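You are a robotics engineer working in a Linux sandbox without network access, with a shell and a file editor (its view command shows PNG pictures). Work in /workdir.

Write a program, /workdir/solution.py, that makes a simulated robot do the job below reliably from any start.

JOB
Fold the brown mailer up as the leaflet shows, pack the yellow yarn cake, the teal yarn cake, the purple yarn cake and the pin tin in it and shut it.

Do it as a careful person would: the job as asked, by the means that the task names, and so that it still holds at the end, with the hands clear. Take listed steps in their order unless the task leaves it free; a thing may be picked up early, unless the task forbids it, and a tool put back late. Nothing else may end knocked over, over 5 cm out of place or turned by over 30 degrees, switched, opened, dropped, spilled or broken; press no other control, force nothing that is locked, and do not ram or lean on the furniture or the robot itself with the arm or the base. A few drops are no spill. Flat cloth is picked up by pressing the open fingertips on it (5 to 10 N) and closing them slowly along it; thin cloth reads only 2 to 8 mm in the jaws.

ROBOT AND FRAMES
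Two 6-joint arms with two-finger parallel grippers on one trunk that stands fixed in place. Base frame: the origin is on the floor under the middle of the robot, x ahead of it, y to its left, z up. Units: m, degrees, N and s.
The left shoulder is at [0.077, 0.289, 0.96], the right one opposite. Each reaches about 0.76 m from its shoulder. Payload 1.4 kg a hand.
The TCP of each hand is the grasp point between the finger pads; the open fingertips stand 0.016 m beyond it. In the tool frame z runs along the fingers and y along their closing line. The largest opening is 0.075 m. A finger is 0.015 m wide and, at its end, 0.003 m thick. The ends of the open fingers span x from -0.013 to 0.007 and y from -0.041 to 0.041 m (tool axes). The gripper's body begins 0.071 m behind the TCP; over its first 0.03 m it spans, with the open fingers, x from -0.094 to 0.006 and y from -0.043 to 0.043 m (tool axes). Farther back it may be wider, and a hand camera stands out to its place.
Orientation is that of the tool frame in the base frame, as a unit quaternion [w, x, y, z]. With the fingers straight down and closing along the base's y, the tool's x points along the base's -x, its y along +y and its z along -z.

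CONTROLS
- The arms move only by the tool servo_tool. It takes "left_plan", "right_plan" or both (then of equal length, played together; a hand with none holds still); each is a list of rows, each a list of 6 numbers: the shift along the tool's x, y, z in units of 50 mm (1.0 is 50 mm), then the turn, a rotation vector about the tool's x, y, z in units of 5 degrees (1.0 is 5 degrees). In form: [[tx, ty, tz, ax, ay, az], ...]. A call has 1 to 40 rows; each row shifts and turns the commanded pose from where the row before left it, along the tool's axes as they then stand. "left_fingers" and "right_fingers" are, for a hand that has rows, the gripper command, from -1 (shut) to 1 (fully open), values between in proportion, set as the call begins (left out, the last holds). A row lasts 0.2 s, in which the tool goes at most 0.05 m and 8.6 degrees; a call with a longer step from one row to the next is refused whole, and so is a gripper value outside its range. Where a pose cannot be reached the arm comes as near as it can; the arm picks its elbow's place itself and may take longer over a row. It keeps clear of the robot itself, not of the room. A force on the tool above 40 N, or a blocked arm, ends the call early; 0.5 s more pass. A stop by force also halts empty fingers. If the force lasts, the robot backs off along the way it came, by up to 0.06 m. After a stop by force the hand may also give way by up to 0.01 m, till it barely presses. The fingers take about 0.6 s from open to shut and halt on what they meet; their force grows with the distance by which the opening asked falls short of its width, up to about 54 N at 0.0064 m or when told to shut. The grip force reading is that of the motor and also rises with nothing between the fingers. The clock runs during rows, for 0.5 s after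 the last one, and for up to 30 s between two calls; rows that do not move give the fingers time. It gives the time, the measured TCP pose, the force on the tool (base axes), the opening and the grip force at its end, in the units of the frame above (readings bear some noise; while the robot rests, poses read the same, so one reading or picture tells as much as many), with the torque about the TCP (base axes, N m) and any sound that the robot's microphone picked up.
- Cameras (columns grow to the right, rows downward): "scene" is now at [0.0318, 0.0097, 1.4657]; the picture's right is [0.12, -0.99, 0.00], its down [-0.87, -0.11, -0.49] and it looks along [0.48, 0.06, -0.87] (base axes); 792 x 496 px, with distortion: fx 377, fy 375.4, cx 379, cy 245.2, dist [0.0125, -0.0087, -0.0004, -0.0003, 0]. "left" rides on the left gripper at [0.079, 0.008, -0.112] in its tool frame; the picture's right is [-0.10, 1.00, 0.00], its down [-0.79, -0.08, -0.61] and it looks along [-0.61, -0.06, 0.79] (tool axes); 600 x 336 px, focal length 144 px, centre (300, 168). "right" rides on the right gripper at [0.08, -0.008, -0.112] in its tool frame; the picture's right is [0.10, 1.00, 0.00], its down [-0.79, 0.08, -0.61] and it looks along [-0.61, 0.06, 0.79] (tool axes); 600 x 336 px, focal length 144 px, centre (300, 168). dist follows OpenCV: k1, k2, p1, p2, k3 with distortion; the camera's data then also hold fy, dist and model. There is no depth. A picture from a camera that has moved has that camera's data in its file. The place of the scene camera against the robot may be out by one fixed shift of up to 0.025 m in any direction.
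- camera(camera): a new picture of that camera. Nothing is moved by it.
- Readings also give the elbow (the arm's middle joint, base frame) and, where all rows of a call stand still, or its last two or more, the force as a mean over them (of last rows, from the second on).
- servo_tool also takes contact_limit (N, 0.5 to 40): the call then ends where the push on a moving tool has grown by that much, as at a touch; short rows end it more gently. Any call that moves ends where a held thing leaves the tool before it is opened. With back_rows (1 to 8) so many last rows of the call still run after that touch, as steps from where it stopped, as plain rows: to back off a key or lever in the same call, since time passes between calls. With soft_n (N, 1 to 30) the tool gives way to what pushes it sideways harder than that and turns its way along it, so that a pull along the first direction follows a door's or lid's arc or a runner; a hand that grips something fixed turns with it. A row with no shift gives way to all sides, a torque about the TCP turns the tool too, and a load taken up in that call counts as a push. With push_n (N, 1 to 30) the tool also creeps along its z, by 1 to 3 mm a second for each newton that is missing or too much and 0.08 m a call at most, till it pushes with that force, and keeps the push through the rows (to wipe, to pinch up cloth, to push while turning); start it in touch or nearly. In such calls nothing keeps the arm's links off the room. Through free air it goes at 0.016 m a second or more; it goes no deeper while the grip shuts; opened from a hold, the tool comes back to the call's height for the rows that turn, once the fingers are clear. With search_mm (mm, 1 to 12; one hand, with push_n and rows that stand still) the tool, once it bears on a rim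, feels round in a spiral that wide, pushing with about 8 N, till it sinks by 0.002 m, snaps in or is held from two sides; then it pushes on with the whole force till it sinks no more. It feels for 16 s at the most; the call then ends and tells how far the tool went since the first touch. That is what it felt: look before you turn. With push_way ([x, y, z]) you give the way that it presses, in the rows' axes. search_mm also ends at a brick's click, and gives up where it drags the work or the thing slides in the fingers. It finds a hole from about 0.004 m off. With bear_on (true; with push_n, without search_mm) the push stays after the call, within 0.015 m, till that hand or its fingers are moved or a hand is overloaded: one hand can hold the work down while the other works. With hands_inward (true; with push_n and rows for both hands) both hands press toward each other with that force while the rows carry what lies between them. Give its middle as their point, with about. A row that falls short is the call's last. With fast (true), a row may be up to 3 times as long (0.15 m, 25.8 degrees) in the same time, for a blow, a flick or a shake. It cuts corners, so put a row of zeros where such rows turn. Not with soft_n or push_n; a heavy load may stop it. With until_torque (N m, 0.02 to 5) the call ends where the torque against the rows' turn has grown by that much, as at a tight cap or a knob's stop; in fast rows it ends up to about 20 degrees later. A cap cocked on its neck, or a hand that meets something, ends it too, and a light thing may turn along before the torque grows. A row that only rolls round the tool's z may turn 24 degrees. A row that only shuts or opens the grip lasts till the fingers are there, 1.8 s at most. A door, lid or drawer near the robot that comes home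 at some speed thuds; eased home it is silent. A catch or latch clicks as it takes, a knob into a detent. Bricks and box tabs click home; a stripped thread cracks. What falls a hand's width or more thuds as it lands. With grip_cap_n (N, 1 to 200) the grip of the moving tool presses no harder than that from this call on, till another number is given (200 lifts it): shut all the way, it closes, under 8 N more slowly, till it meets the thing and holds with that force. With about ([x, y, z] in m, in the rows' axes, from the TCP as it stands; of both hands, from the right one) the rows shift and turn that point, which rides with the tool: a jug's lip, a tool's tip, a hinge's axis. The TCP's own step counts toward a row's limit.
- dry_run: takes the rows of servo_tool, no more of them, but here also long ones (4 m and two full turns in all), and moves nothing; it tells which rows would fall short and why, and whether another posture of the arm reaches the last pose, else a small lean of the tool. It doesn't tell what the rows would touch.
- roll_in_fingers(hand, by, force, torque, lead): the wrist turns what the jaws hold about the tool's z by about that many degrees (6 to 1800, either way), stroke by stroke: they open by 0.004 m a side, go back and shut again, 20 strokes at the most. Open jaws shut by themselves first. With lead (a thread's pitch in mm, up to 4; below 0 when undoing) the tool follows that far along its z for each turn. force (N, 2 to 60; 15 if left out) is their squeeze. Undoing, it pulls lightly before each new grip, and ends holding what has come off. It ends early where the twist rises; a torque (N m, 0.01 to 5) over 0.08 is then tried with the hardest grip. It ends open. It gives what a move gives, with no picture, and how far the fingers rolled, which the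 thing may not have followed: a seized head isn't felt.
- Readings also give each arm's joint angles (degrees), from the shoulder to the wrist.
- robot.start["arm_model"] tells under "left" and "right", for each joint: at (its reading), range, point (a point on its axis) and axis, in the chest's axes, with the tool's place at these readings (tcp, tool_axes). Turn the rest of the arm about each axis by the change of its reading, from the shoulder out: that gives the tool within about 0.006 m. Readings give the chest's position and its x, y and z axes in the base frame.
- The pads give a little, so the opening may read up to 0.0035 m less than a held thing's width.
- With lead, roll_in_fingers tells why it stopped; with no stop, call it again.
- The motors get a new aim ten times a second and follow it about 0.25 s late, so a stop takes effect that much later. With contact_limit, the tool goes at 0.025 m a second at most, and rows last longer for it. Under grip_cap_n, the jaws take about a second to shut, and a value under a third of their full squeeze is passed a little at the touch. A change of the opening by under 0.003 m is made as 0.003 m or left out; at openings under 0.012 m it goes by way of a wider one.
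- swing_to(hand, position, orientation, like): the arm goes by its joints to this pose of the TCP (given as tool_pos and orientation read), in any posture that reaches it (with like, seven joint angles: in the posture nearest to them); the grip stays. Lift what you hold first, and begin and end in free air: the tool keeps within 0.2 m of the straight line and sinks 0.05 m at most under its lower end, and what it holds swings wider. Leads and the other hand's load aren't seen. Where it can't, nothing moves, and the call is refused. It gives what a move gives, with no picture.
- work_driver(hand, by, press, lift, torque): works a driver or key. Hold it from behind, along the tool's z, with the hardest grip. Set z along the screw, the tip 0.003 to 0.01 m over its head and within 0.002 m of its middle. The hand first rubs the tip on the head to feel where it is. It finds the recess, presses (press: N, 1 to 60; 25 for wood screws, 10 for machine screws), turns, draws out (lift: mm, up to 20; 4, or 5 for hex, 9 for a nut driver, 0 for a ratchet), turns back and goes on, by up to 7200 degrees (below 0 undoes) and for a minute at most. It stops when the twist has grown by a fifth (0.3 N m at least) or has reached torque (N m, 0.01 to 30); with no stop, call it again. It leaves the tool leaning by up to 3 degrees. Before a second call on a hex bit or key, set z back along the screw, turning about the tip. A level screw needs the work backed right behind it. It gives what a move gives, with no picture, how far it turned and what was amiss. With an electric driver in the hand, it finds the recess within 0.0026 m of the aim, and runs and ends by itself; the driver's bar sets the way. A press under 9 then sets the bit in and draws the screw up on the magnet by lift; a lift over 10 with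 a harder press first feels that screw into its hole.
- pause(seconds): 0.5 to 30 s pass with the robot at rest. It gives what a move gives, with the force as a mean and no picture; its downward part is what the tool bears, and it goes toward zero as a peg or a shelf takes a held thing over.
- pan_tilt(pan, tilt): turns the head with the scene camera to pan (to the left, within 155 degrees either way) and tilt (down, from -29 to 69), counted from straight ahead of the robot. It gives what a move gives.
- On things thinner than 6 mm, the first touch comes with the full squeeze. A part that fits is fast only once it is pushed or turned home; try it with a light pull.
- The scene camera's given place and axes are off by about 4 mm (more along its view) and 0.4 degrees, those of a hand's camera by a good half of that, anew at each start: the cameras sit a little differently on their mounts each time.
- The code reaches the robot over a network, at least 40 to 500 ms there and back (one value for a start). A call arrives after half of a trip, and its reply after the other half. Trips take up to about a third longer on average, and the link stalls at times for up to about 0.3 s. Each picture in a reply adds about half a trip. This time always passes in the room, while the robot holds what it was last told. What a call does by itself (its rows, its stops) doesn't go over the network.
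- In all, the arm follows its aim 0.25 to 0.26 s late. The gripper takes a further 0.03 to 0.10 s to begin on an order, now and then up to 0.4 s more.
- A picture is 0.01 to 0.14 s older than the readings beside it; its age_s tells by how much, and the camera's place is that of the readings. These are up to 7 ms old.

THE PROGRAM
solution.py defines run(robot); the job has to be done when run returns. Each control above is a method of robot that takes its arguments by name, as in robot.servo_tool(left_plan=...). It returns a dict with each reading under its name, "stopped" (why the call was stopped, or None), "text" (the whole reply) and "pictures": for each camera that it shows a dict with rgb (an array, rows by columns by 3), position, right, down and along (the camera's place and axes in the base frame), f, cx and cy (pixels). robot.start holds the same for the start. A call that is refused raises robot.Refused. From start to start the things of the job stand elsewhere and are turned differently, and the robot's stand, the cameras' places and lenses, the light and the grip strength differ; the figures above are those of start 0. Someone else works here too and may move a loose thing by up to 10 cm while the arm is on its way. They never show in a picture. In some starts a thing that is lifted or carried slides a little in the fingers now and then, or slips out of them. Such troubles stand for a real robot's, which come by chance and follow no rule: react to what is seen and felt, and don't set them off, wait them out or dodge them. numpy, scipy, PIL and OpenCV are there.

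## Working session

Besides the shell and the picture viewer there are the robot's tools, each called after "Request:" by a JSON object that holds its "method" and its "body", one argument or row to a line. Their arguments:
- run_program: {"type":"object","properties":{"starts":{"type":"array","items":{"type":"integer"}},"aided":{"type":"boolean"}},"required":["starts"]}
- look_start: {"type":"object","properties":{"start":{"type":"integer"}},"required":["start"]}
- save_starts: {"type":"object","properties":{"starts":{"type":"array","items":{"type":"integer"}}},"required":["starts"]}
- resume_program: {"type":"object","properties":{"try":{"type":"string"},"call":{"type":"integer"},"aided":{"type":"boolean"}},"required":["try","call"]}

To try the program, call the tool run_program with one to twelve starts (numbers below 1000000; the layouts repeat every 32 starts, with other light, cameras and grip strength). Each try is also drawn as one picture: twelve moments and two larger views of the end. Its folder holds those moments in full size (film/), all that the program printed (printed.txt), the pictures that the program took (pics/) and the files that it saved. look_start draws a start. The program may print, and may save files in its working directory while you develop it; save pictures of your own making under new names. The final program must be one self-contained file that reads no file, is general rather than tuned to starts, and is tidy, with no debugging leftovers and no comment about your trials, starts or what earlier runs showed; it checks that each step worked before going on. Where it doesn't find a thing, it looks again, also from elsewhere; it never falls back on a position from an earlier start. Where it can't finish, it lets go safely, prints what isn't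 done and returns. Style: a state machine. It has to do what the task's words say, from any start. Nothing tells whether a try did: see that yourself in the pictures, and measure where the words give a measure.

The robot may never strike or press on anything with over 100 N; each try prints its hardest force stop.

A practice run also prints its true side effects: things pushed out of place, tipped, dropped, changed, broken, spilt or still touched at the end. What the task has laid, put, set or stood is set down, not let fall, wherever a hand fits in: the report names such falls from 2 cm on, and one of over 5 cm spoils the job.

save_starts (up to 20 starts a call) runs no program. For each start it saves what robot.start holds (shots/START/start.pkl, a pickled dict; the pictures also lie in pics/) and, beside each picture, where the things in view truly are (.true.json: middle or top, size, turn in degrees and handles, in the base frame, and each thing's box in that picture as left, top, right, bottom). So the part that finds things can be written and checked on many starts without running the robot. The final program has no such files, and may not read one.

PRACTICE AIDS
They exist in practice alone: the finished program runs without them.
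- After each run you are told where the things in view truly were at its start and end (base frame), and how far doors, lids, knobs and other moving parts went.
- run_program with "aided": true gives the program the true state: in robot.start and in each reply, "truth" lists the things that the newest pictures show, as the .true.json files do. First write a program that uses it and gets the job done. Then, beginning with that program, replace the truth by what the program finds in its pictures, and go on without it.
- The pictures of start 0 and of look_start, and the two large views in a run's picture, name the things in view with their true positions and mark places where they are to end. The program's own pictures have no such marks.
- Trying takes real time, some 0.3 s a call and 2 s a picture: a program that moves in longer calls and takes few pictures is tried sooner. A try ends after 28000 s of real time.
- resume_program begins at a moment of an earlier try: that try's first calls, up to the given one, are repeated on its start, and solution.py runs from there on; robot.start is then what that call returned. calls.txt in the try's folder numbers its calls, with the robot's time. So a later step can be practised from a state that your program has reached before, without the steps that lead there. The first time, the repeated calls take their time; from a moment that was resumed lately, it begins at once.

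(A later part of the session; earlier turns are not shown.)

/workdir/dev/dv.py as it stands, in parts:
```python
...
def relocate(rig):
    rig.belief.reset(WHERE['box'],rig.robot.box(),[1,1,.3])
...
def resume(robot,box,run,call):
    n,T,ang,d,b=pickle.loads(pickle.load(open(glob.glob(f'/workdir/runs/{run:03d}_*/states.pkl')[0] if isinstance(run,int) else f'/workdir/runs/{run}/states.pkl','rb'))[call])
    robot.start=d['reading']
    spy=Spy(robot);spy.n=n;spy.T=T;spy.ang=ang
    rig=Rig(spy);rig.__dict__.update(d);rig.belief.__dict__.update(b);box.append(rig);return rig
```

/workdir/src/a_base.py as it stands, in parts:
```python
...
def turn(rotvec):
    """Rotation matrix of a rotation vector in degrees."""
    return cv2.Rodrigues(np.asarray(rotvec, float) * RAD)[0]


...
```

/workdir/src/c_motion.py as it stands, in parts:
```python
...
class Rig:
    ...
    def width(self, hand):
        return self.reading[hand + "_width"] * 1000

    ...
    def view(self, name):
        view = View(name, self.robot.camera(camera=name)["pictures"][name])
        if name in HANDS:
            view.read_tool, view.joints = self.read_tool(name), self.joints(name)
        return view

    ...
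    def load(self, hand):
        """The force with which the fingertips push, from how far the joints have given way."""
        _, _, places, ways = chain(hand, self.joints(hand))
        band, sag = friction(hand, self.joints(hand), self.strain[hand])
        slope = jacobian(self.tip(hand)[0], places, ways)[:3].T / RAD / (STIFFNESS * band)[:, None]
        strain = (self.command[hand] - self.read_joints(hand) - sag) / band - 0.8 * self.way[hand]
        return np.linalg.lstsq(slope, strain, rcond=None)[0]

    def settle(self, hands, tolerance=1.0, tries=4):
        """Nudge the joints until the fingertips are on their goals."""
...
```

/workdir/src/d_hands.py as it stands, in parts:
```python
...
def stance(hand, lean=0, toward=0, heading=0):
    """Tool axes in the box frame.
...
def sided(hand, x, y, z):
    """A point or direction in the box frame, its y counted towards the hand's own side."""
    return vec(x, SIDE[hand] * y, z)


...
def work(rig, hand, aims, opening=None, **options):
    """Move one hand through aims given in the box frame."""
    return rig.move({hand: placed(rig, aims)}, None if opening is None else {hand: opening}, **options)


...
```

```bash
cd /workdir; cat > solution.py <<'EOF'
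exec(open('/workdir/dev/dv.py').read())
def trial(rig,hand,crease,outward,length,axes,cap,d,H,N=18,tilt=9):
    hinge, span = np.cross(outward, UP), length + d
    level=-2.2*60/span
    corner = UP * 6.5 * abs(axes[2, 0]);closing = axes[:, 1] * np.sign(axes[:, 1] @ outward)
    def aim(height, angle, opening, down=0, inward=0, share=0):
        lever, behind = turn(hinge * angle), min(d+2,75-length-4) if opening > span else d
        place = crease + UP * (CARD + height) - outward * behind + lever @ (corner + closing * opening / 2)
        return place, lever @ axes, np.r_[-down * UP - inward * outward, np.cross(outward * span * share / 2, down * UP)]
    work(rig, hand, aim(30, level, 75), 75, step=30)
    work(rig, hand, aim(6, level, 75), step=8)
    rig.settle([hand], 1, 3)
    work(rig, hand, [aim(0, level, 75, 4), aim(0, level, 75, 7)], step=3)
    work(rig, hand, aim(0, level, span, 7), span, least=3)
    work(rig, hand, aim(0, level, span, N, H, 0.5), least=3, hold=0);w=[rig.width(hand)]
    work(rig, hand, aim(0, level + 2, span, N, H, 1), 0, least=5, hold=0, grip_cap_n=cap);w.append(rig.width(hand))
    work(rig, hand, aim(0, tilt, span, N, H, 1), step=18, hold=0);w.append(rig.width(hand));L=rig.load(hand)
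    rig.view(hand);a=[rig.robot.fresh.get('front')]
    for i in range(4):
        rig.reading=rig.robot.pause(seconds=.5);w.append(rig.width(hand));rig.view(hand);a.append(rig.robot.fresh.get('front'))
        if w[-1]<30: break
    work(rig, hand, aim(25, 5, span), 70, step=10, grip_cap_n=200)
    b0=rig.belief['box'].copy();rig.view('scene');relocate(rig)
    print((cap,d,H,N),np.array(w)-length,a,L,rig.belief['box']-b0)
@dev
def run(robot,box):
    rig=resume(robot,box,34,113);h='right'
    for v in((7,10,3),(10,10,3),(10,16,3),(14,16,4),(7,16,0),(10,16,0),(14,16,4,26),(20,16,4,26)):
        trial(rig,h,sided(h,-54,28,0),vec(-1,0,0),52.5,stance(h,8,90,90),*v)
EOF
```

```text
(no output)
```

Request:
{"method": "resume_program", "body": {
  "try": "runs/034_start12",
  "call": 113,
  "aided": true
}}

```text
start 12: the program ran to its end; ended at 407 s after 153 calls; force stops 0; side effects: none; picture: runs/047_start12/film.png
truly, at the start (base frame, m): brown mailer middle [0.384, -0.015, 0.721], turned -78.0 degrees; yellow yarn cake middle [0.503, -0.303, 0.734], turned 29.0 degrees; brown mailer inside top [0.388, -0.015, 0.723], turned -78.0 degrees; teal yarn cake middle [0.309, -0.266, 0.734], turned -35.0 degrees; purple yarn cake middle [0.41, 0.251, 0.734], turned -152.0 degrees; pin tin middle [0.492, 0.182, 0.73], turned 15.0 degrees; brown mailer right front ear middle [0.33, -0.147, 0.721], turned to -0.0 degrees (shut 90.0, open 0.0); brown mailer right wall top middle [0.415, -0.167, 0.721], turned to 0.0 degrees (shut 90.0, open 0.0); brown mailer right inner wall middle [0.421, -0.196, 0.721], turned to 0.0 degrees (shut 90.0, open 0.0); brown mailer right outer wall middle [0.409, -0.138, 0.721], turned to -0.0 degrees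 (shut 90.0, open 0.0); brown mailer right back ear middle [0.485, -0.116, 0.721], turned to 0.0 degrees (shut 90.0, open 0.0); brown mailer front wall middle [0.305, -0.031, 0.721], turned to 0.0 degrees (shut 90.0, open 0.0); brown mailer back wall middle [0.463, 0.001, 0.721], turned to -0.0 degrees (shut 90.0, open 0.0); brown mailer right lid wing middle [0.562, -0.087, 0.721], turned to 0.0 degrees (shut 90.0, open 0.0); brown mailer lid middle [0.54, 0.016, 0.721], turned to -0.0 degrees (shut 90.0, open 0.0); brown mailer left front ear middle [0.283, 0.085, 0.721], turned to -0.0 degrees (shut 90.0, open 0.0)
truly, at the end (base frame, m): brown mailer middle [0.386, -0.023, 0.722], turned -89.0 degrees; yellow yarn cake middle [0.47, -0.289, 0.734], turned 30.0 degrees; brown mailer inside top [0.39, -0.023, 0.723], turned -89.0 degrees; teal yarn cake middle [0.284, -0.328, 0.734], turned -35.0 degrees; purple yarn cake middle [0.301, 0.33, 0.734], turned -152.0 degrees; pin tin middle [0.401, 0.39, 0.73], turned 14.0 degrees; brown mailer front wall middle [0.305, -0.025, 0.722], turned to 0.1 degrees (shut 90.0, open 0.0); brown mailer right front ear middle [0.309, -0.143, 0.722], turned to 0.0 degrees (shut 90.0, open 0.0); brown mailer right outer wall middle [0.389, -0.148, 0.722], turned to 0.0 degrees (shut 90.0, open 0.0); brown mailer right wall top middle [0.389, -0.177, 0.722], turned to 0.1 degrees (shut 90.0, open 0.0); brown mailer left front ear middle [0.304, 0.094, 0.722], turned to 0.0 degrees (shut 90.0, open 0.0); brown mailer back wall middle [0.466, -0.021, 0.722], turned to -0.0 degrees (shut 90.0, open 0.0); brown mailer right inner wall middle [0.39, -0.207, 0.722], turned to -0.0 degrees (shut 90.0, open 0.0); brown mailer left outer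 wall middle [0.383, 0.102, 0.722], turned to 0.1 degrees (shut 90.0, open 0.0); brown mailer right back ear middle [0.468, -0.139, 0.722], turned to 0.0 degrees (shut 90.0, open 0.0); brown mailer left wall top middle [0.382, 0.132, 0.722], turned to 0.1 degrees (shut 90.0, open 0.0)
truly, parts that move: brown mailer right front ear turns from 90 (shut) to 0 (open) degrees: -0 at the start, -0 to -0 on the way, 0 at the end; brown mailer right wall top turns from 90 (shut) to 0 (open) degrees: 0 at the start, 0 to 0.1 on the way, 0.1 at the end; brown mailer right inner wall turns from 90 (shut) to 0 (open) degrees: 0 at the start, 0 to 0 on the way, -0 at the end; brown mailer right outer wall turns from 90 (shut) to 0 (open) degrees: -0 at the start, -0 to -0 on the way, 0 at the end; brown mailer right back ear turns from 90 (shut) to 0 (open) degrees: 0 at the start, 0 to 0 on the way, 0 at the end; brown mailer front wall turns from 90 (shut) to 0 (open) degrees: 0 at the start, 0 to 14.4 on the way, 0.1 at the end; brown mailer back wall turns from 90 (shut) to 0 (open) degrees: -0 at the start, -0 to -0 on the way, -0 at the end; brown mailer right lid wing turns from 90 (shut) to 0 (open) degrees: 0 at the start, 0 to 0 on the way, 0 at the end
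(7, 10, 3, 18) [9.1 7.3 7.  7.  7.  7.  7. ] [12.4, 12.5, 12.5, 12.6, 12.6] [  0.5   0.5 -14.4] [-1.  0. -1.]
(10, 10, 3, 18) [  9.8   7.7  -7.  -35. ] [0.1, 0.1] [  0.4   0.  -14.4] [-3.  0.  0.]
(10, 16, 3, 18) [16.1 12.6 12.3 12.3 12.3 12.3 12.3] [13.4, 13.5, 13.5, 13.6, 13.6] [  0.3   0.4 -14. ] [-1.  0.  0.]
(14, 16, 4, 18) [15.8 11.5 10.1 10.1 10.1 10.1 10.1] [13.5, 13.6, 13.6, 13.6, 13.7] [  1.3   0.5 -15.4] [0. 0. 0.]
(7, 16, 0, 18) [ 16.1  13.   -0.3 -24.5] [0.0, 0.0] [ -2.6   0.  -14.8] [-8.  0. -1.]
(10, 16, 0, 18) [15.8 12.6 10.1 10.1 10.1 10.1  9.8] [12.9, 13.0, 13.0, 13.1, 13.1] [ -2.   -0.3 -13.8] [-1. -1.  0.]
(14, 16, 4, 26) [16.1 14.7 14.  14.  14.  13.6 13.6] [13.4, 13.4, 13.5, 13.5, 13.6] [  0.2   0.5 -22.7] [-1.  0.  0.]
(20, 16, 4, 26) [15.8 15.  14.3 14.3 14.3 14.3 14.3] [14.3, 14.3, 14.3, 14.4, 14.4] [  0.2   0.3 -22.8] [-1. -1.  0.]
END call 266
```

```bash
cd /workdir; ls; wc -l src/*.py dev/*.py; cat src/a_base.py src/c_motion.py
```

```text
dev
pics
runs
shots
solution.py
src
start0
  172 src/a_base.py
  241 src/b_vision.py
  166 src/c_motion.py
   89 src/d_hands.py
   45 src/e_table.py
  133 src/f_fold.py
   71 dev/ck.py
  108 dev/dv.py
   15 dev/geo.py
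   15 dev/k0.py
  108 dev/lib.py
  141 dev/model.py
   22 dev/mont.py
   18 dev/rect.py
   15 dev/t1.py
   23 dev/t2.py
   21 dev/t3.py
   40 dev/t4.py
   14 dev/t5.py
   43 dev/t6.py
   12 dev/t7.py
 1512 total
"""Fold the brown mailer as its leaflet shows, pack three yarn cakes and the pin tin, shut it.

Lengths are in millimetres and angles in degrees unless a name says otherwise.  The box frame
has its origin on the table under the middle of the mailer's floor, x towards the lid, y to the left.
"""
import cv2
import numpy as np
from scipy.spatial.transform import Rotation

HANDS = ("left", "right")
SIDE = {"left": 1, "right": -1}
RAD = np.pi / 180
DOWN = np.diag([-1.0, 1.0, -1.0])


class Failure(Exception):
    """A step did not work and could not be made good."""


# ---------------------------------------------------------------- geometry

def vec(*values):
    return np.array(values, float)


def unit(v):
    return np.asarray(v, float) / np.linalg.norm(v)


def turn(rotvec):
    """Rotation matrix of a rotation vector in degrees."""
    return cv2.Rodrigues(np.asarray(rotvec, float) * RAD)[0]


def rotvec(matrix):
    return Rotation.from_matrix(matrix).as_rotvec() / RAD


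def rx(angle):
    return turn((angle, 0, 0))


def ry(angle):
    return turn((0, angle, 0))


def rz(angle):
    return turn((0, 0, angle))


def wrap(angle):
    return (angle + 180) % 360 - 180


def blend(a, b, share):
    """The pose that lies this share of the way from pose a to pose b."""
    return a[0] + (b[0] - a[0]) * share, a[1] @ turn(rotvec(a[1].T @ b[1]) * share)


# ---------------------------------------------------------------- arm kinematics

JOINT_POINTS = vec((60, 300, 960), (80, 300, 960), (80, 300, 1224), (325, 300, 1284),
                   (399, 300, 1323.5), (434.3, 300, 1284), (565.3, 300, 1240))
JOINT_ZERO = vec(0, 0, 90, 0, 90, 0)
JOINT_LOW = vec(-145, -85, 30, -84, 8, -114)
JOINT_HIGH = vec(170, 115, 172, 84, 172, 114)
JOINT_AXES = {s: vec((0, 0, -s), (0, 1, 0), (0, 1, 0), (0, 1, 0), (0, 0, s), (-s, 0, 0)) for s in (1, -1)}
LINK_WAYS = np.array([unit(JOINT_POINTS[j + 1] - JOINT_POINTS[j]) for j in (1, 2, 3)])
EXACT_ARM = np.zeros(15)
TIP = vec(0, 0, 16)  # the end of the shut fingers in the tool frame


def chain(hand, joints, errors=EXACT_ARM):
    """Tool place, tool axes, joint places and joint axes.

    errors holds the joints' offsets (6), the mount's shift and turn (6) and the links' stretch (3).
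    """
    points = JOINT_POINTS.copy()
    points[2:5] += np.cumsum(LINK_WAYS * errors[12:15, None], axis=0)
    points[5:] += points[4] - JOINT_POINTS[4]
    points[:, 1] *= SIDE[hand]
    axes = JOINT_AXES[SIDE[hand]]
    angles = joints + errors[:6] - JOINT_ZERO
    frame = turn(errors[9:12])
    shift = points[0] - frame @ points[0] + errors[6:9]
    places, ways = np.empty((6, 3)), np.empty((6, 3))
    for j in range(6):
        places[j], ways[j] = frame @ points[j] + shift, frame @ axes[j]
        frame = frame @ turn(axes[j] * angles[j])
        shift = places[j] - frame @ points[j]
    return frame @ points[6] + shift, frame @ vec((0, 0, 1), (0, 1, 0), (-1, 0, 0)), places, ways


def jacobian(point, places, ways):
    """Shift (mm) and turn (degrees) of a point on the tool for a degree of each joint."""
    return np.vstack([np.cross(ways, point - places).T * RAD, ways.T])


def solve_arm(hand, pose, seed=None, errors=EXACT_ARM):
    """Joint angles for a pose of the fingertips, and by how much they miss it (the place counts most)."""
    place, axes = pose
    if seed is None:
        bearing = np.arctan2(SIDE[hand] * place[1] - 300, place[0] - 60) / RAD
        seed = vec(-bearing, 45, 90, 45, 90, 0)
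    joints, weight = seed.copy(), vec(1, 1, 1, 0.7, 0.7, 0.7)
    for _ in range(40):
        at, frame, places, ways = chain(hand, joints, errors)
        at = at + frame @ TIP
        miss = np.r_[place - at, rotvec(axes @ frame.T)] * weight
        slope = jacobian(at, places, ways) * weight[:, None]
        pull = slope.T @ miss
        slope[:, ((joints <= JOINT_LOW) & (pull < 0)) | ((joints >= JOINT_HIGH) & (pull > 0))] = 0
        step = np.linalg.solve(slope.T @ slope + 0.002 * np.eye(6), slope.T @ miss)
        if np.abs(step).max() < 0.003:
            break
        joints = np.clip(joints + step * min(1, 20 / np.abs(step).max()), JOINT_LOW, JOINT_HIGH)
    return joints, np.linalg.norm(miss)


# ---------------------------------------------------------------- the mailer

CARD = 3.0


def build_panels():
    """Each panel of the flat blank: its parent, its crease (point and axis) and its outline."""
    def whole(half):
        return half + [(x, -y) for x, y in half[::-1]]

    table = {
        "floor": (None, (0, 0), (0, 1), whole([(-54, 98.2), (54, 98.2)])),
        "front": ("floor", (-54, 0), (0, 1),
                  whole([(-97.5, 2), (-100, 7.5), (-106.5, 10.5), (-106.5, 95), (-54, 95)])),
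        "back": ("floor", (54, 0), (0, -1), whole([(54, 95), (107, 95)])),
        "lid": ("back", (107, 0), (0, -1), whole([(107, 87.2), (211.5, 87.2)])),
        "tuck": ("lid", (211.5, 0), (0, -1), whole([(211.5, 82), (238, 82), (248, 79.3), (255.3, 72), (258, 62)])),
    }
    ear = [(57, 95), (57, 140), (61, 144), (90, 144), (102.5, 122), (105, 95)]
    tabbed = [(51.5, 158.1), (48.5, 208.5), (38, 208.5), (37, 212), (19, 212), (18, 208.5)]
    wing = [(109, 87.2), (111, 97), (120, 109), (135, 122), (155, 131), (191, 131), (205, 87.2)]
    for hand, s in SIDE.items():
        for name, parent, crease, outline in (
                ("outer", "floor", 98.2, [(-54, 98.2), (-54, 151.3), (54, 151.3), (54, 98.2)]),
                ("rim", hand + " outer", 151.3, [(-51.5, 151.3), (-51.5, 158.1), (51.5, 158.1), (51.5, 151.3)]),
                ("inner", hand + " rim", 158.1, tabbed + [(-x, y) for x, y in tabbed[::-1]]),
                ("front ear", "front", 95, [(-x, y) for x, y in ear]),
                ("back ear", "back", 95, ear),
                ("wing", "lid", 87.2, wing)):
            table[f"{hand} {name}"] = (parent, (0, s * crease), (s, 0), [(x, s * y) for x, y in outline])
    return {name: (parent, vec(*point, CARD / 2), vec(*axis, 0), vec(*outline))
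            for name, (parent, point, axis, outline) in table.items()}


PANELS = build_panels()
CREASES = [name for name in PANELS if name != "floor"]


def panel_frames(angles):
    """For each panel, the turn and shift that take it from the flat blank to its folded place."""
    frames = {"floor": (np.eye(3), np.zeros(3))}
    for name in CREASES:
        parent, point, axis, _ = PANELS[name]
        frame, shift = frames[parent]
        fold = frame @ turn(axis * angles.get(name, 0))
        frames[name] = fold, shift + frame @ point - fold @ point
    return frames


def on_panel(angles, name, x, y, z=CARD / 2):
    """Where a point of the flat blank lies in the box frame when the creases stand at these angles."""
    frame, shift = panel_frames(angles)[name]
    return frame @ vec(x, y, z) + shift


# ---------------------------------------------------------------- moving the arms

FRICTION = vec(0.42, 0.22, 0.3, 0.72, 0.7, 0.77)       # how far each joint rests behind its command when idle
GEAR_LOSS = 0.15                                       # and how much farther for each degree of strain
WEIGHT = vec(0, 36, 26, 4.3, 4.3, 0)                   # what each joint carries (N)
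SAG = vec(0, 0.014, 0.055, 0.05, 0.14, 0)              # the share of it that the motors do not make up for
MOST_STRAIN = 15.0                                     # a joint that lags much more counts as blocked
BACKLASH = vec(0.2, 0.06, 0.02, 0.07, 0.1, 0.06)       # how far each link rests behind its motor
STIFFNESS = vec(80, 80, 80, 10, 10, 10) * 1000 * RAD   # N mm for a degree


def matrix_of(quaternion):
    return Rotation.from_quat(np.roll(quaternion, -1)).as_matrix()


def wrench(push=()):
    return np.r_[push, np.zeros(6)][:6]


def friction(hand, joints, strain):
    """For each joint, the dead band about its command and the sag under the arm's weight (degrees)."""
    _, frame, places, ways = chain(hand, joints)
    levers = jacobian(places[5] + 50 * frame[:, 2], places, ways)[2] / RAD
    levers[1] = 0.6 * levers[1] + 0.4 * jacobian((places[2] + places[3]) / 2, places, ways)[2, 1] / RAD
    carried = WEIGHT * levers / STIFFNESS
    return FRICTION + GEAR_LOSS * np.abs(carried + strain), SAG * carried


class Rig:
    """The robot, driven in true coordinates: it makes up for the arms' errors and their joints' friction."""

    def __init__(self, robot):
        self.robot = robot
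        self.belief = Belief()
        self.reading = robot.start
        self.command = {hand: self.read_joints(hand) for hand in HANDS}
        self.way = {hand: np.zeros(6) for hand in HANDS}
        self.strain = {hand: np.zeros(6) for hand in HANDS}
        self.goal = {hand: None for hand in HANDS}
        self.push = {hand: np.zeros(6) for hand in HANDS}

    def read_tool(self, hand):
        return np.array(self.reading[hand + "_tool_pos"]) * 1000, matrix_of(self.reading[hand + "_orientation"])

    def read_joints(self, hand):
        """The joint readings, sharpened with the finer reading of the tool's place."""
        joints = np.delete(np.array(self.reading[hand + "_joint angles"], float), 2)
        at, _, places, ways = chain(hand, joints)
        slope = jacobian(at, places, ways)[:3]
        return joints + slope.T @ np.linalg.solve(slope @ slope.T + 8 * np.eye(3), self.read_tool(hand)[0] - at)

    def joints(self, hand):
        return self.read_joints(hand) - BACKLASH * self.way[hand]

    def tip(self, hand):
        """The true pose of the point midway between the fingers' ends."""
        place, axes = chain(hand, self.joints(hand), self.belief[hand])[:2]
        return place + axes @ TIP, axes

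    def width(self, hand):
        return self.reading[hand + "_width"] * 1000

    def force(self, hand):
        return np.array(self.reading[hand + "_ft_force"])

    def solve(self, hand, pose, seed=None):
        return solve_arm(hand, pose, seed, self.belief[hand])

    def view(self, name):
        view = View(name, self.robot.camera(camera=name)["pictures"][name])
        if name in HANDS:
            view.read_tool, view.joints = self.read_tool(name), self.joints(name)
        return view

    def send(self, commands, openings=None, **options):
        """Play rows of commanded joint angles, as many for each hand."""
        count = len(next(iter(commands.values())))
        poses = {hand: [chain(hand, q)[:2] for q in [self.command[hand], *rows]] for hand, rows in commands.items()}
        plans, reached = {hand: [] for hand in commands}, {hand: [] for hand in commands}
        for i in range(count):
            parts = max(int(np.ceil(max(np.linalg.norm(p[i + 1][0] - p[i][0]) / 45,
                                        np.linalg.norm(rotvec(p[i][1].T @ p[i + 1][1])) / 8, 1))) for p in poses.values())
            for hand, p in poses.items():
                between = [blend(p[i], p[i + 1], k / parts) for k in range(parts + 1)]
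                for a, b in zip(between, between[1:]):
                    plans[hand].append(np.r_[a[1].T @ (b[0] - a[0]) / 50, rotvec(a[1].T @ b[1]) / 5].tolist())
        fingers = {hand + "_fingers": float(np.clip(width / 37.5 - 1, -1, 1)) for hand, width in (openings or {}).items()}
        for first in range(0, len(next(iter(plans.values()))), 40):
            rows = {hand + "_plan": plan[first:first + 40] for hand, plan in plans.items()}
            self.reading = self.robot.servo_tool(**rows, **fingers, **options)
            if self.reading["stopped"] or "out of reach" in self.reading["text"]:
                for hand in commands:
                    self.command[hand] = self.read_joints(hand)
                return False
        for hand, rows in commands.items():
            self.command[hand] = rows[-1]
        return True

    def lead(self, hand, aims):
        """Commands under which the joints, for all their friction, follow the aims and push as asked."""
        now, way, before, rows = self.joints(hand), self.way[hand], self.strain[hand], []
        for *pose, push in aims:
            joints, miss = self.solve(hand, pose, now)
            if miss > 7:
                raise Failure(f"the {hand} hand cannot reach {np.round(pose[0])}")
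            _, _, places, ways = chain(hand, joints)
            strain = jacobian(pose[0], places, ways).T @ (push / vec(RAD, RAD, RAD, 1, 1, 1)) / STIFFNESS
            strain *= min(1, MOST_STRAIN / (np.abs(strain).max() + 1e-9))
            way = np.clip(way + (joints - now + strain - before) / 0.2, -1, 1)
            band, sag = friction(hand, joints, strain)
            rows.append(joints + (BACKLASH + band) * way + sag + strain)
            now, before = joints, strain
        self.way[hand], self.strain[hand] = way, before
        return rows

    def move(self, paths, openings=None, step=12.0, hold=2, least=1, **options):
        """Take the fingertips through aims (as many for each hand), at most step mm to a row.

        An aim is a place, tool axes and, if the hand is to push there, a force or a wrench.
        """
        aims = {}
        for hand, path in paths.items():
            aims[hand] = [(*(self.goal[hand] or self.tip(hand)), self.push[hand])]
            aims[hand] += [(*aim[:2], wrench(*aim[2:])) for aim in (path if isinstance(path, list) else [path])]
        rows = {hand: [] for hand in aims}
        for pairs in zip(*(zip(path, path[1:]) for path in aims.values())):
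            parts = int(np.ceil(max(max(np.linalg.norm(b[0] - a[0]) / step, least,
                                        np.linalg.norm(rotvec(a[1].T @ b[1])) / min(7, step / 2.5)) for a, b in pairs)))
            for hand, (a, b) in zip(aims, pairs):
                rows[hand] += [(*blend(a, b, k), a[2] + (b[2] - a[2]) * k) for k in np.arange(1, parts + 1) / parts]
        commands = {hand: self.lead(hand, rows[hand]) for hand in aims}
        for hand in aims:
            commands[hand] += commands[hand][-1:] * hold
            self.goal[hand], self.push[hand] = rows[hand][-1][:2], rows[hand][-1][2]
        return self.send(commands, openings, **options)

    def load(self, hand):
        """The force with which the fingertips push, from how far the joints have given way."""
        _, _, places, ways = chain(hand, self.joints(hand))
        band, sag = friction(hand, self.joints(hand), self.strain[hand])
        slope = jacobian(self.tip(hand)[0], places, ways)[:3].T / RAD / (STIFFNESS * band)[:, None]
        strain = (self.command[hand] - self.read_joints(hand) - sag) / band - 0.8 * self.way[hand]
        return np.linalg.lstsq(slope, strain, rcond=None)[0]

    def settle(self, hands, tolerance=1.0, tries=4):
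        """Nudge the joints until the fingertips are on their goals."""
        for _ in range(tries):
            commands = {}
            for hand in hands:
                place, axes = self.tip(hand)
                miss = np.r_[self.goal[hand][0] - place, rotvec(self.goal[hand][1] @ axes.T)]
                if np.linalg.norm(miss[:3]) < tolerance:
                    continue
                slope = jacobian(place, *chain(hand, self.joints(hand))[2:]) * vec(1, 1, 1, .3, .3, .3)[:, None]
                miss[3:] *= 0.3
                step = np.linalg.solve(slope.T @ slope + 0.02 * np.eye(6), slope.T @ miss)
                way = np.clip(self.way[hand] + step / 0.1, -1, 1)
                band = friction(hand, self.joints(hand), self.strain[hand])[0]
                command = self.command[hand] + step + (band + BACKLASH) * (way - self.way[hand]) * 0.9
                commands[hand], self.way[hand] = [command] * 2, way
            if not commands:
                return True
            self.send(commands)
        return False
```

```bash
cd /workdir; cat src/d_hands.py src/e_table.py src/f_fold.py; cat solution.py
```

```text
# ---------------------------------------------------------------- handling card

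UP = vec(0, 0, 1)


def stance(hand, lean=0, toward=0, heading=0):
    """Tool axes in the box frame.

    The hand leans towards the robot (toward = 0) or its own side (90).  The fingers close from left
    to right (heading = 0) or from front to back (90, their broad side turned to the other hand).
    """
    mirror = np.diag([1.0, -SIDE[hand], 1.0])
    return mirror @ rz(toward) @ ry(-lean) @ rz(heading - toward) @ mirror @ DOWN


def sided(hand, x, y, z):
    """A point or direction in the box frame, its y counted towards the hand's own side."""
    return vec(x, SIDE[hand] * y, z)


def touching(point, normal, axes, opening=0, finger=None):
    """The pose in which a fingertip just touches a surface at this point.

    Of open fingers it is the one that lies in the direction given as finger.
    """
    x, y, _ = axes.T @ normal
    if finger is None:
        return point + normal * (6.5 * abs(x) + 3 * abs(y)), axes
    closing = axes[:, 1] * np.sign(axes[:, 1] @ finger)
    return point + normal * (6.5 * abs(x) + 1.5 * abs(y)) - closing * (opening / 2 + 1.5), axes


def placed(rig, aims):
    """Aims in the box frame, turned into the base frame."""
    origin, frame = rig.belief.box()
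    return [(origin + frame @ place, frame @ axes, (wrench(*push).reshape(2, 3) @ frame.T).ravel())
            for place, axes, *push in (aims if isinstance(aims, list) else [aims])]


def work(rig, hand, aims, opening=None, **options):
    """Move one hand through aims given in the box frame."""
    return rig.move({hand: placed(rig, aims)}, None if opening is None else {hand: opening}, **options)


def spring(stiffness, angle, rest=0):
    """The torque (N mm) with which a crease resists at this angle: it yields beyond some ten degrees."""
    return stiffness * max(0, min(angle - rest, 0.42 * angle + 6))


def above(pose, height):
    return pose[0] + UP * height, pose[1]


def hold_down(rig, hand, x, y, axes, force=18):
    """Pin the card to the table with the shut fingertips."""
    pose = touching(sided(hand, x, y, CARD), UP, axes)
    work(rig, hand, above(pose, 25), 0, step=30)
    work(rig, hand, above(pose, 1), step=8, hold=1)
    work(rig, hand, (*pose, -force * UP), least=4)
    return pose


def pry(rig, hand, crease, outward, length, axes, tilt=35, cap=7):
    """Raise a flat flap a little: one finger pins the card behind its crease, the other levers its edge up."""
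    hinge, span, level = np.cross(outward, UP), length + 10, -2.4
    corner = UP * 6.5 * abs(axes[2, 0])
    closing = axes[:, 1] * np.sign(axes[:, 1] @ outward)

    def aim(height, angle, opening, down=0, inward=0, share=0):
        lever, behind = turn(hinge * angle), (opening - length) / 2 + 3 if opening > span else 10
        place = crease + UP * (CARD + height) - outward * behind + lever @ (corner + closing * opening / 2)
        return place, lever @ axes, np.r_[-down * UP - inward * outward, np.cross(outward * span * share / 2, down * UP)]

    work(rig, hand, aim(30, level, 74), 74, step=30)
    work(rig, hand, aim(6, level, 74), step=8)
    rig.settle([hand], 1.5, 2)
    work(rig, hand, [aim(0, level, 74, 4), aim(0, level, 74, 7)], step=3)
    work(rig, hand, aim(0, level, span, 7), span, least=3)
    work(rig, hand, aim(0, level, span, 18, 2, 0.5), least=3, hold=0)
    work(rig, hand, aim(0, level + 3, span, 18, 3, 1), 0, least=10, hold=0, grip_cap_n=cap)
    print('  w', round(rig.width(hand)-length, 1), rig.load(hand), end=' ')
    if rig.width(hand) > length - 10:
        work(rig, hand, aim(-1, tilt, span, 18, 3, 1), step=10, hold=4)
    held = rig.width(hand)
    print(round(held-length, 1), rig.load(hand), rig.reading[hand+'_finger_force'], end=' ')
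    work(rig, hand, aim(25, tilt - 5, span), held + 4, step=10, grip_cap_n=200)
    return held


# ---------------------------------------------------------------- making room

def upright(rig, hand, places, heading=0):
    """The most upright tool axes in which the hand reaches all these places with ease."""
    for lean in range(0, 46, 5):
        axes = rz(heading) @ ry(-lean) @ DOWN
        arms = [rig.solve(hand, (place, axes)) for place in places]
        if all(miss < 1 and joints[2] > 45 for joints, miss in arms):
            return axes
    return None


def carry(rig, hand, source, target, height=10):
    axes = upright(rig, hand, [source + UP * 8, target + UP * 8, source + UP * 60, target + UP * 60])
    rig.move({hand: (source + UP * 70, axes)}, {hand: 72}, step=30)
    rig.move({hand: (source + UP * 9, axes)}, step=10)
    rig.move({hand: (source + UP * 9, axes)}, {hand: 0}, hold=6, grip_cap_n=6)
    width = rig.width(hand)
    rig.move({hand: [(source + UP * (9 + height), axes), (target + UP * (9 + height), axes)]}, step=20)
    rig.move({hand: (target + UP * 8, axes)}, step=5)
    rig.move({hand: (target + UP * 8, axes)}, {hand: 60}, hold=3)
    rig.move({hand: (target + UP * 70, axes)}, step=20, grip_cap_n=200)
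    return width


def slide(rig, grips, target):
    """Press both hands on the flat blank at these points of it, and take it to the target (x, y, yaw)."""
    start, table = rig.belief["box"].copy(), rig.belief["table"][0]
    poses = [start + (target - start) * share for share in np.linspace(0, 1, 5)]
    paths = {}
    for hand, grip in grips.items():
        places = [vec(x, y, table + CARD) + rz(yaw) @ vec(*grip, 0) for x, y, yaw in poses]
        axes = upright(rig, hand, places)
        paths[hand] = [touching(place, UP, axes) for place in places]
    press, drag = -7 * UP, dict.fromkeys(HANDS, 5.0)
    rig.move({hand: above(paths[hand][0], 40) for hand in HANDS}, dict.fromkeys(HANDS, 0), step=30)
    rig.move({hand: [above(paths[hand][0], 1), (*paths[hand][0], press)] for hand in HANDS}, step=10, least=3, hold=0)
    for i in range(1, len(poses)):
        ways = {hand: unit(paths[hand][i][0] - paths[hand][i - 1][0]) for hand in HANDS}
        rig.move({hand: (*paths[hand][i], press + drag[hand] * ways[hand]) for hand in HANDS}, step=10, least=2, hold=0)
        for hand in HANDS:
            drag[hand] = np.clip(drag[hand] + (rig.goal[hand][0] - rig.tip(hand)[0]) @ ways[hand] / 8, 1, 12)
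    rig.move({hand: [rig.tip(hand), above(rig.tip(hand), 60)] for hand in HANDS}, step=20, least=2, hold=0)


# ---------------------------------------------------------------- folding

OTHER = {"left": "right", "right": "left"}
STOP = 140        # a crease goes no farther, and from there it springs back to about square
STANDING = 84
STIFF = {"front": 3.1, "back": 3.1, "lid": 2.8, "tuck": 2.6, "outer": 1.7, "ear": 0.8, "wing": 1.6}


def bend(angles, name, angle, x, y, axes, rest=0, extra=0, opening=0, finger=None):
    """The aim at which a fingertip, on the outside of a panel at (x, y), holds its crease at this angle."""
    frame, shift = panel_frames({**angles, name: angle})[name]
    _, point, axis, _ = PANELS[name]
    radius = np.linalg.norm(np.cross(vec(x, y, CARD / 2) - point, axis))
    force = spring(STIFF[name.split()[-1]], angle, rest) / radius + extra
    return *touching(frame @ vec(x, y, 0) + shift, -frame[:, 2], axes, opening, finger), force * frame[:, 2]


def lag(rig, hand, aim):
    """How far the fingertips stay short of an aim, along its push."""
    place, _, push = placed(rig, aim)[0]
    return (place - rig.tip(hand)[0]) @ unit(push[:3])


def crease_hard(rig, hand, aim, seconds=6):
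    """Keep a crease at its stop till it has set; tells whether the fingertips really bear on it."""
    work(rig, hand, aim, least=3, hold=int(seconds * 5))
    print('  lag', round(lag(rig, hand, aim), 1), rig.load(hand))
    return abs(lag(rig, hand, aim)) < 9


def lift_off(rig, hand, distance=70):
    """Take the push off and draw the fingers back the way they point."""
    place, axes = rig.goal[hand]
    rig.move({hand: [(place, axes), (place + UP * 8, axes), (place + unit(UP - axes[:, 2]) * distance, axes)]},
             step=15, least=2, hold=0)


def park(rig, *hands):
    rig.move({hand: (vec(280, 330 * SIDE[hand], 940), DOWN) for hand in hands}, step=40)


def pry_front(rig):
    hand = "right"
    for _ in range(2):
        print(pry(rig, hand, sided(hand, -54, 55, 0), vec(-1, 0, 0), 52.5, stance(hand, 12, 90, 90), 30))
        A(rig, 'pry', hand)


def pry_flaps(rig):
    hand = "right"
    print(pry(rig, hand, sided(hand, 170, 87.2, 0), sided(hand, 0, 1, 0), 43.8, stance(hand, 25)))
    for hand in ("right", "left"):
        print(pry(rig, hand, sided(hand, 0, 158.1, 0), sided(hand, 0, 1, 0), 50.4, stance(hand)))
        park(rig, hand)


def raise_back(rig):
    hand, scoop = "right", stance("right", 62, 75, -15)

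    def under(x, y, z):
        return touching(sided(hand, x, y, z), UP, scoop, 72, -UP)

    def lifted(angle, radius, y=64):
        return bend({}, "back", angle, 54 + radius, -y, ry(-min(0.5 * angle, 40)) @ scoop, opening=72, finger=-UP)

    def pushed(angle, radius=46, y=68, toward=90, extra=0):
        return bend({}, "back", angle, 54 + radius, -y, stance(hand, 52, toward, toward - 90), 50, extra)

    work(rig, hand, under(150, 165, 40), 72, step=30)
    hold_down(rig, "left", -25, 30, stance("left", 42, 0, 90))
    work(rig, hand, under(150, 143, 0.5), step=10)
    work(rig, hand, [under(150, 110, 0.5), (*under(148, 64, 1.5), sided(hand, 0, -1.5, 0))], step=6)
    work(rig, hand, [lifted(angle, radius) for angle, radius in ((10, 92), (25, 85), (40, 78), (57, 70), (75, 65),
                                                                 (90, 62), (105, 62))], step=8, hold=10)
    print('  lag', lag(rig, hand, lifted(105, 62)), rig.load(hand))
    work(rig, hand, [lifted(75, 65), lifted(50, 70)[:2], lifted(35, 80)[:2], lifted(35, 80, 150)[:2]], step=12)
    work(rig, hand, pushed(6, 95, 160, 80), 0, step=12)
    work(rig, hand, [pushed(6, 95, toward=80), pushed(30, 65), pushed(55, 52)] +
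         [pushed(angle) for angle in (75, 90, 105, 120, STOP)], step=10)
    crease_hard(rig, hand, pushed(STOP, extra=3))
    work(rig, hand, [pushed(120), pushed(100)[:2], pushed(65)[:2], pushed(55, 60, 170)[:2]], step=12)
    lift_off(rig, hand)
    lift_off(rig, "left")
    park(rig, *HANDS)


def raise_front(rig):
    hand, forward = "right", vec(1, 0, 0)
    scoop = stance(hand, 36, 30, 90)

    def under(x, z):
        return touching(sided(hand, x, 62, z), UP, scoop, 24, -forward)

    def hooked(angle):
        """The finger's pad, a little above its end, bears on the wall's edge."""
        edge = on_panel({"front": angle}, "front", -105, -62, 0)
        place = touching(edge + scoop[:, 2] * 12, np.zeros(3), scoop, 24, -forward)[0]
        return place, scoop, ry(angle + 25) @ UP * (0.7 + spring(STIFF["front"], angle) / 48)

    def pushed(angle, extra=0):
        return bend({}, "front", angle, -54 - 43, -62, scoop, extra=extra, opening=24, finger=-forward)

    hold_down(rig, "left", 9, 38, stance("left", 43, 90, 90), 20)
    work(rig, hand, under(-120, 30), 24, step=30)
    work(rig, hand, under(-112, 4), step=6)
    rig.settle([hand])
    work(rig, hand, [hooked(angle) for angle in (18, 30, 45, 60)] + [pushed(angle) for angle in (80, 100, 120, STOP)], step=6)
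    crease_hard(rig, hand, pushed(STOP, extra=3))
    work(rig, hand, [pushed(120), pushed(100)[:2], pushed(72)[:2]], step=12)
    lift_off(rig, hand)
    lift_off(rig, "left")
    park(rig, *HANDS)


EAR_STANCES = {"front": (vec(38, 55, 90), vec(48, 100, 90)), "back": (vec(56, 100, 10), vec(53, 55, -35))}


def fold_ear(rig, hand, wall, walls, last_angle=125):
    first, last = EAR_STANCES[wall]

    def pushed(angle, reach=38):
        axes = stance(hand, *first + (last - first) * np.clip(angle / 90, 0, 1))
        x = 80 if wall == "back" else -77
        return bend(walls, f"{hand} {wall} ear", angle, x, SIDE[hand] * (95 + reach), axes)

    start = pushed(-28)
    work(rig, hand, [(start[0] - start[1][:, 2] * 50, start[1]), start], 0, step=25)
    work(rig, hand, [pushed(angle) for angle in (0, 30, 60, 90, last_angle)], step=8)
    crease_hard(rig, hand, pushed(last_angle), 4)
    work(rig, hand, [pushed(100)[:2], pushed(55)[:2]], step=12)
    lift_off(rig, hand)
exec(open('/workdir/dev/dv.py').read())
def trial(rig,hand,crease,outward,length,axes,cap,d,H,N=18,tilt=9):
    hinge, span = np.cross(outward, UP), length + d
    level=-2.2*60/span
    corner = UP * 6.5 * abs(axes[2, 0]);closing = axes[:, 1] * np.sign(axes[:, 1] @ outward)
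    def aim(height, angle, opening, down=0, inward=0, share=0):
        lever, behind = turn(hinge * angle), min(d+2,75-length-4) if opening > span else d
        place = crease + UP * (CARD + height) - outward * behind + lever @ (corner + closing * opening / 2)
        return place, lever @ axes, np.r_[-down * UP - inward * outward, np.cross(outward * span * share / 2, down * UP)]
    work(rig, hand, aim(30, level, 75), 75, step=30)
    work(rig, hand, aim(6, level, 75), step=8)
    rig.settle([hand], 1, 3)
    work(rig, hand, [aim(0, level, 75, 4), aim(0, level, 75, 7)], step=3)
    work(rig, hand, aim(0, level, span, 7), span, least=3)
    work(rig, hand, aim(0, level, span, N, H, 0.5), least=3, hold=0);w=[rig.width(hand)]
    work(rig, hand, aim(0, level + 2, span, N, H, 1), 0, least=5, hold=0, grip_cap_n=cap);w.append(rig.width(hand))
    work(rig, hand, aim(0, tilt, span, N, H, 1), step=18, hold=0);w.append(rig.width(hand));L=rig.load(hand)
    rig.view(hand);a=[rig.robot.fresh.get('front')]
    for i in range(4):
        rig.reading=rig.robot.pause(seconds=.5);w.append(rig.width(hand));rig.view(hand);a.append(rig.robot.fresh.get('front'))
        if w[-1]<30: break
    work(rig, hand, aim(25, 5, span), 70, step=10, grip_cap_n=200)
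    b0=rig.belief['box'].copy();rig.view('scene');relocate(rig)
    print((cap,d,H,N),np.array(w)-length,a,L,rig.belief['box']-b0)
@dev
def run(robot,box):
    rig=resume(robot,box,34,113);h='right'
    for v in((7,10,3),(10,10,3),(10,16,3),(14,16,4),(7,16,0),(10,16,0),(14,16,4,26),(20,16,4,26)):
        trial(rig,h,sided(h,-54,28,0),vec(-1,0,0),52.5,stance(h,8,90,90),*v)
```

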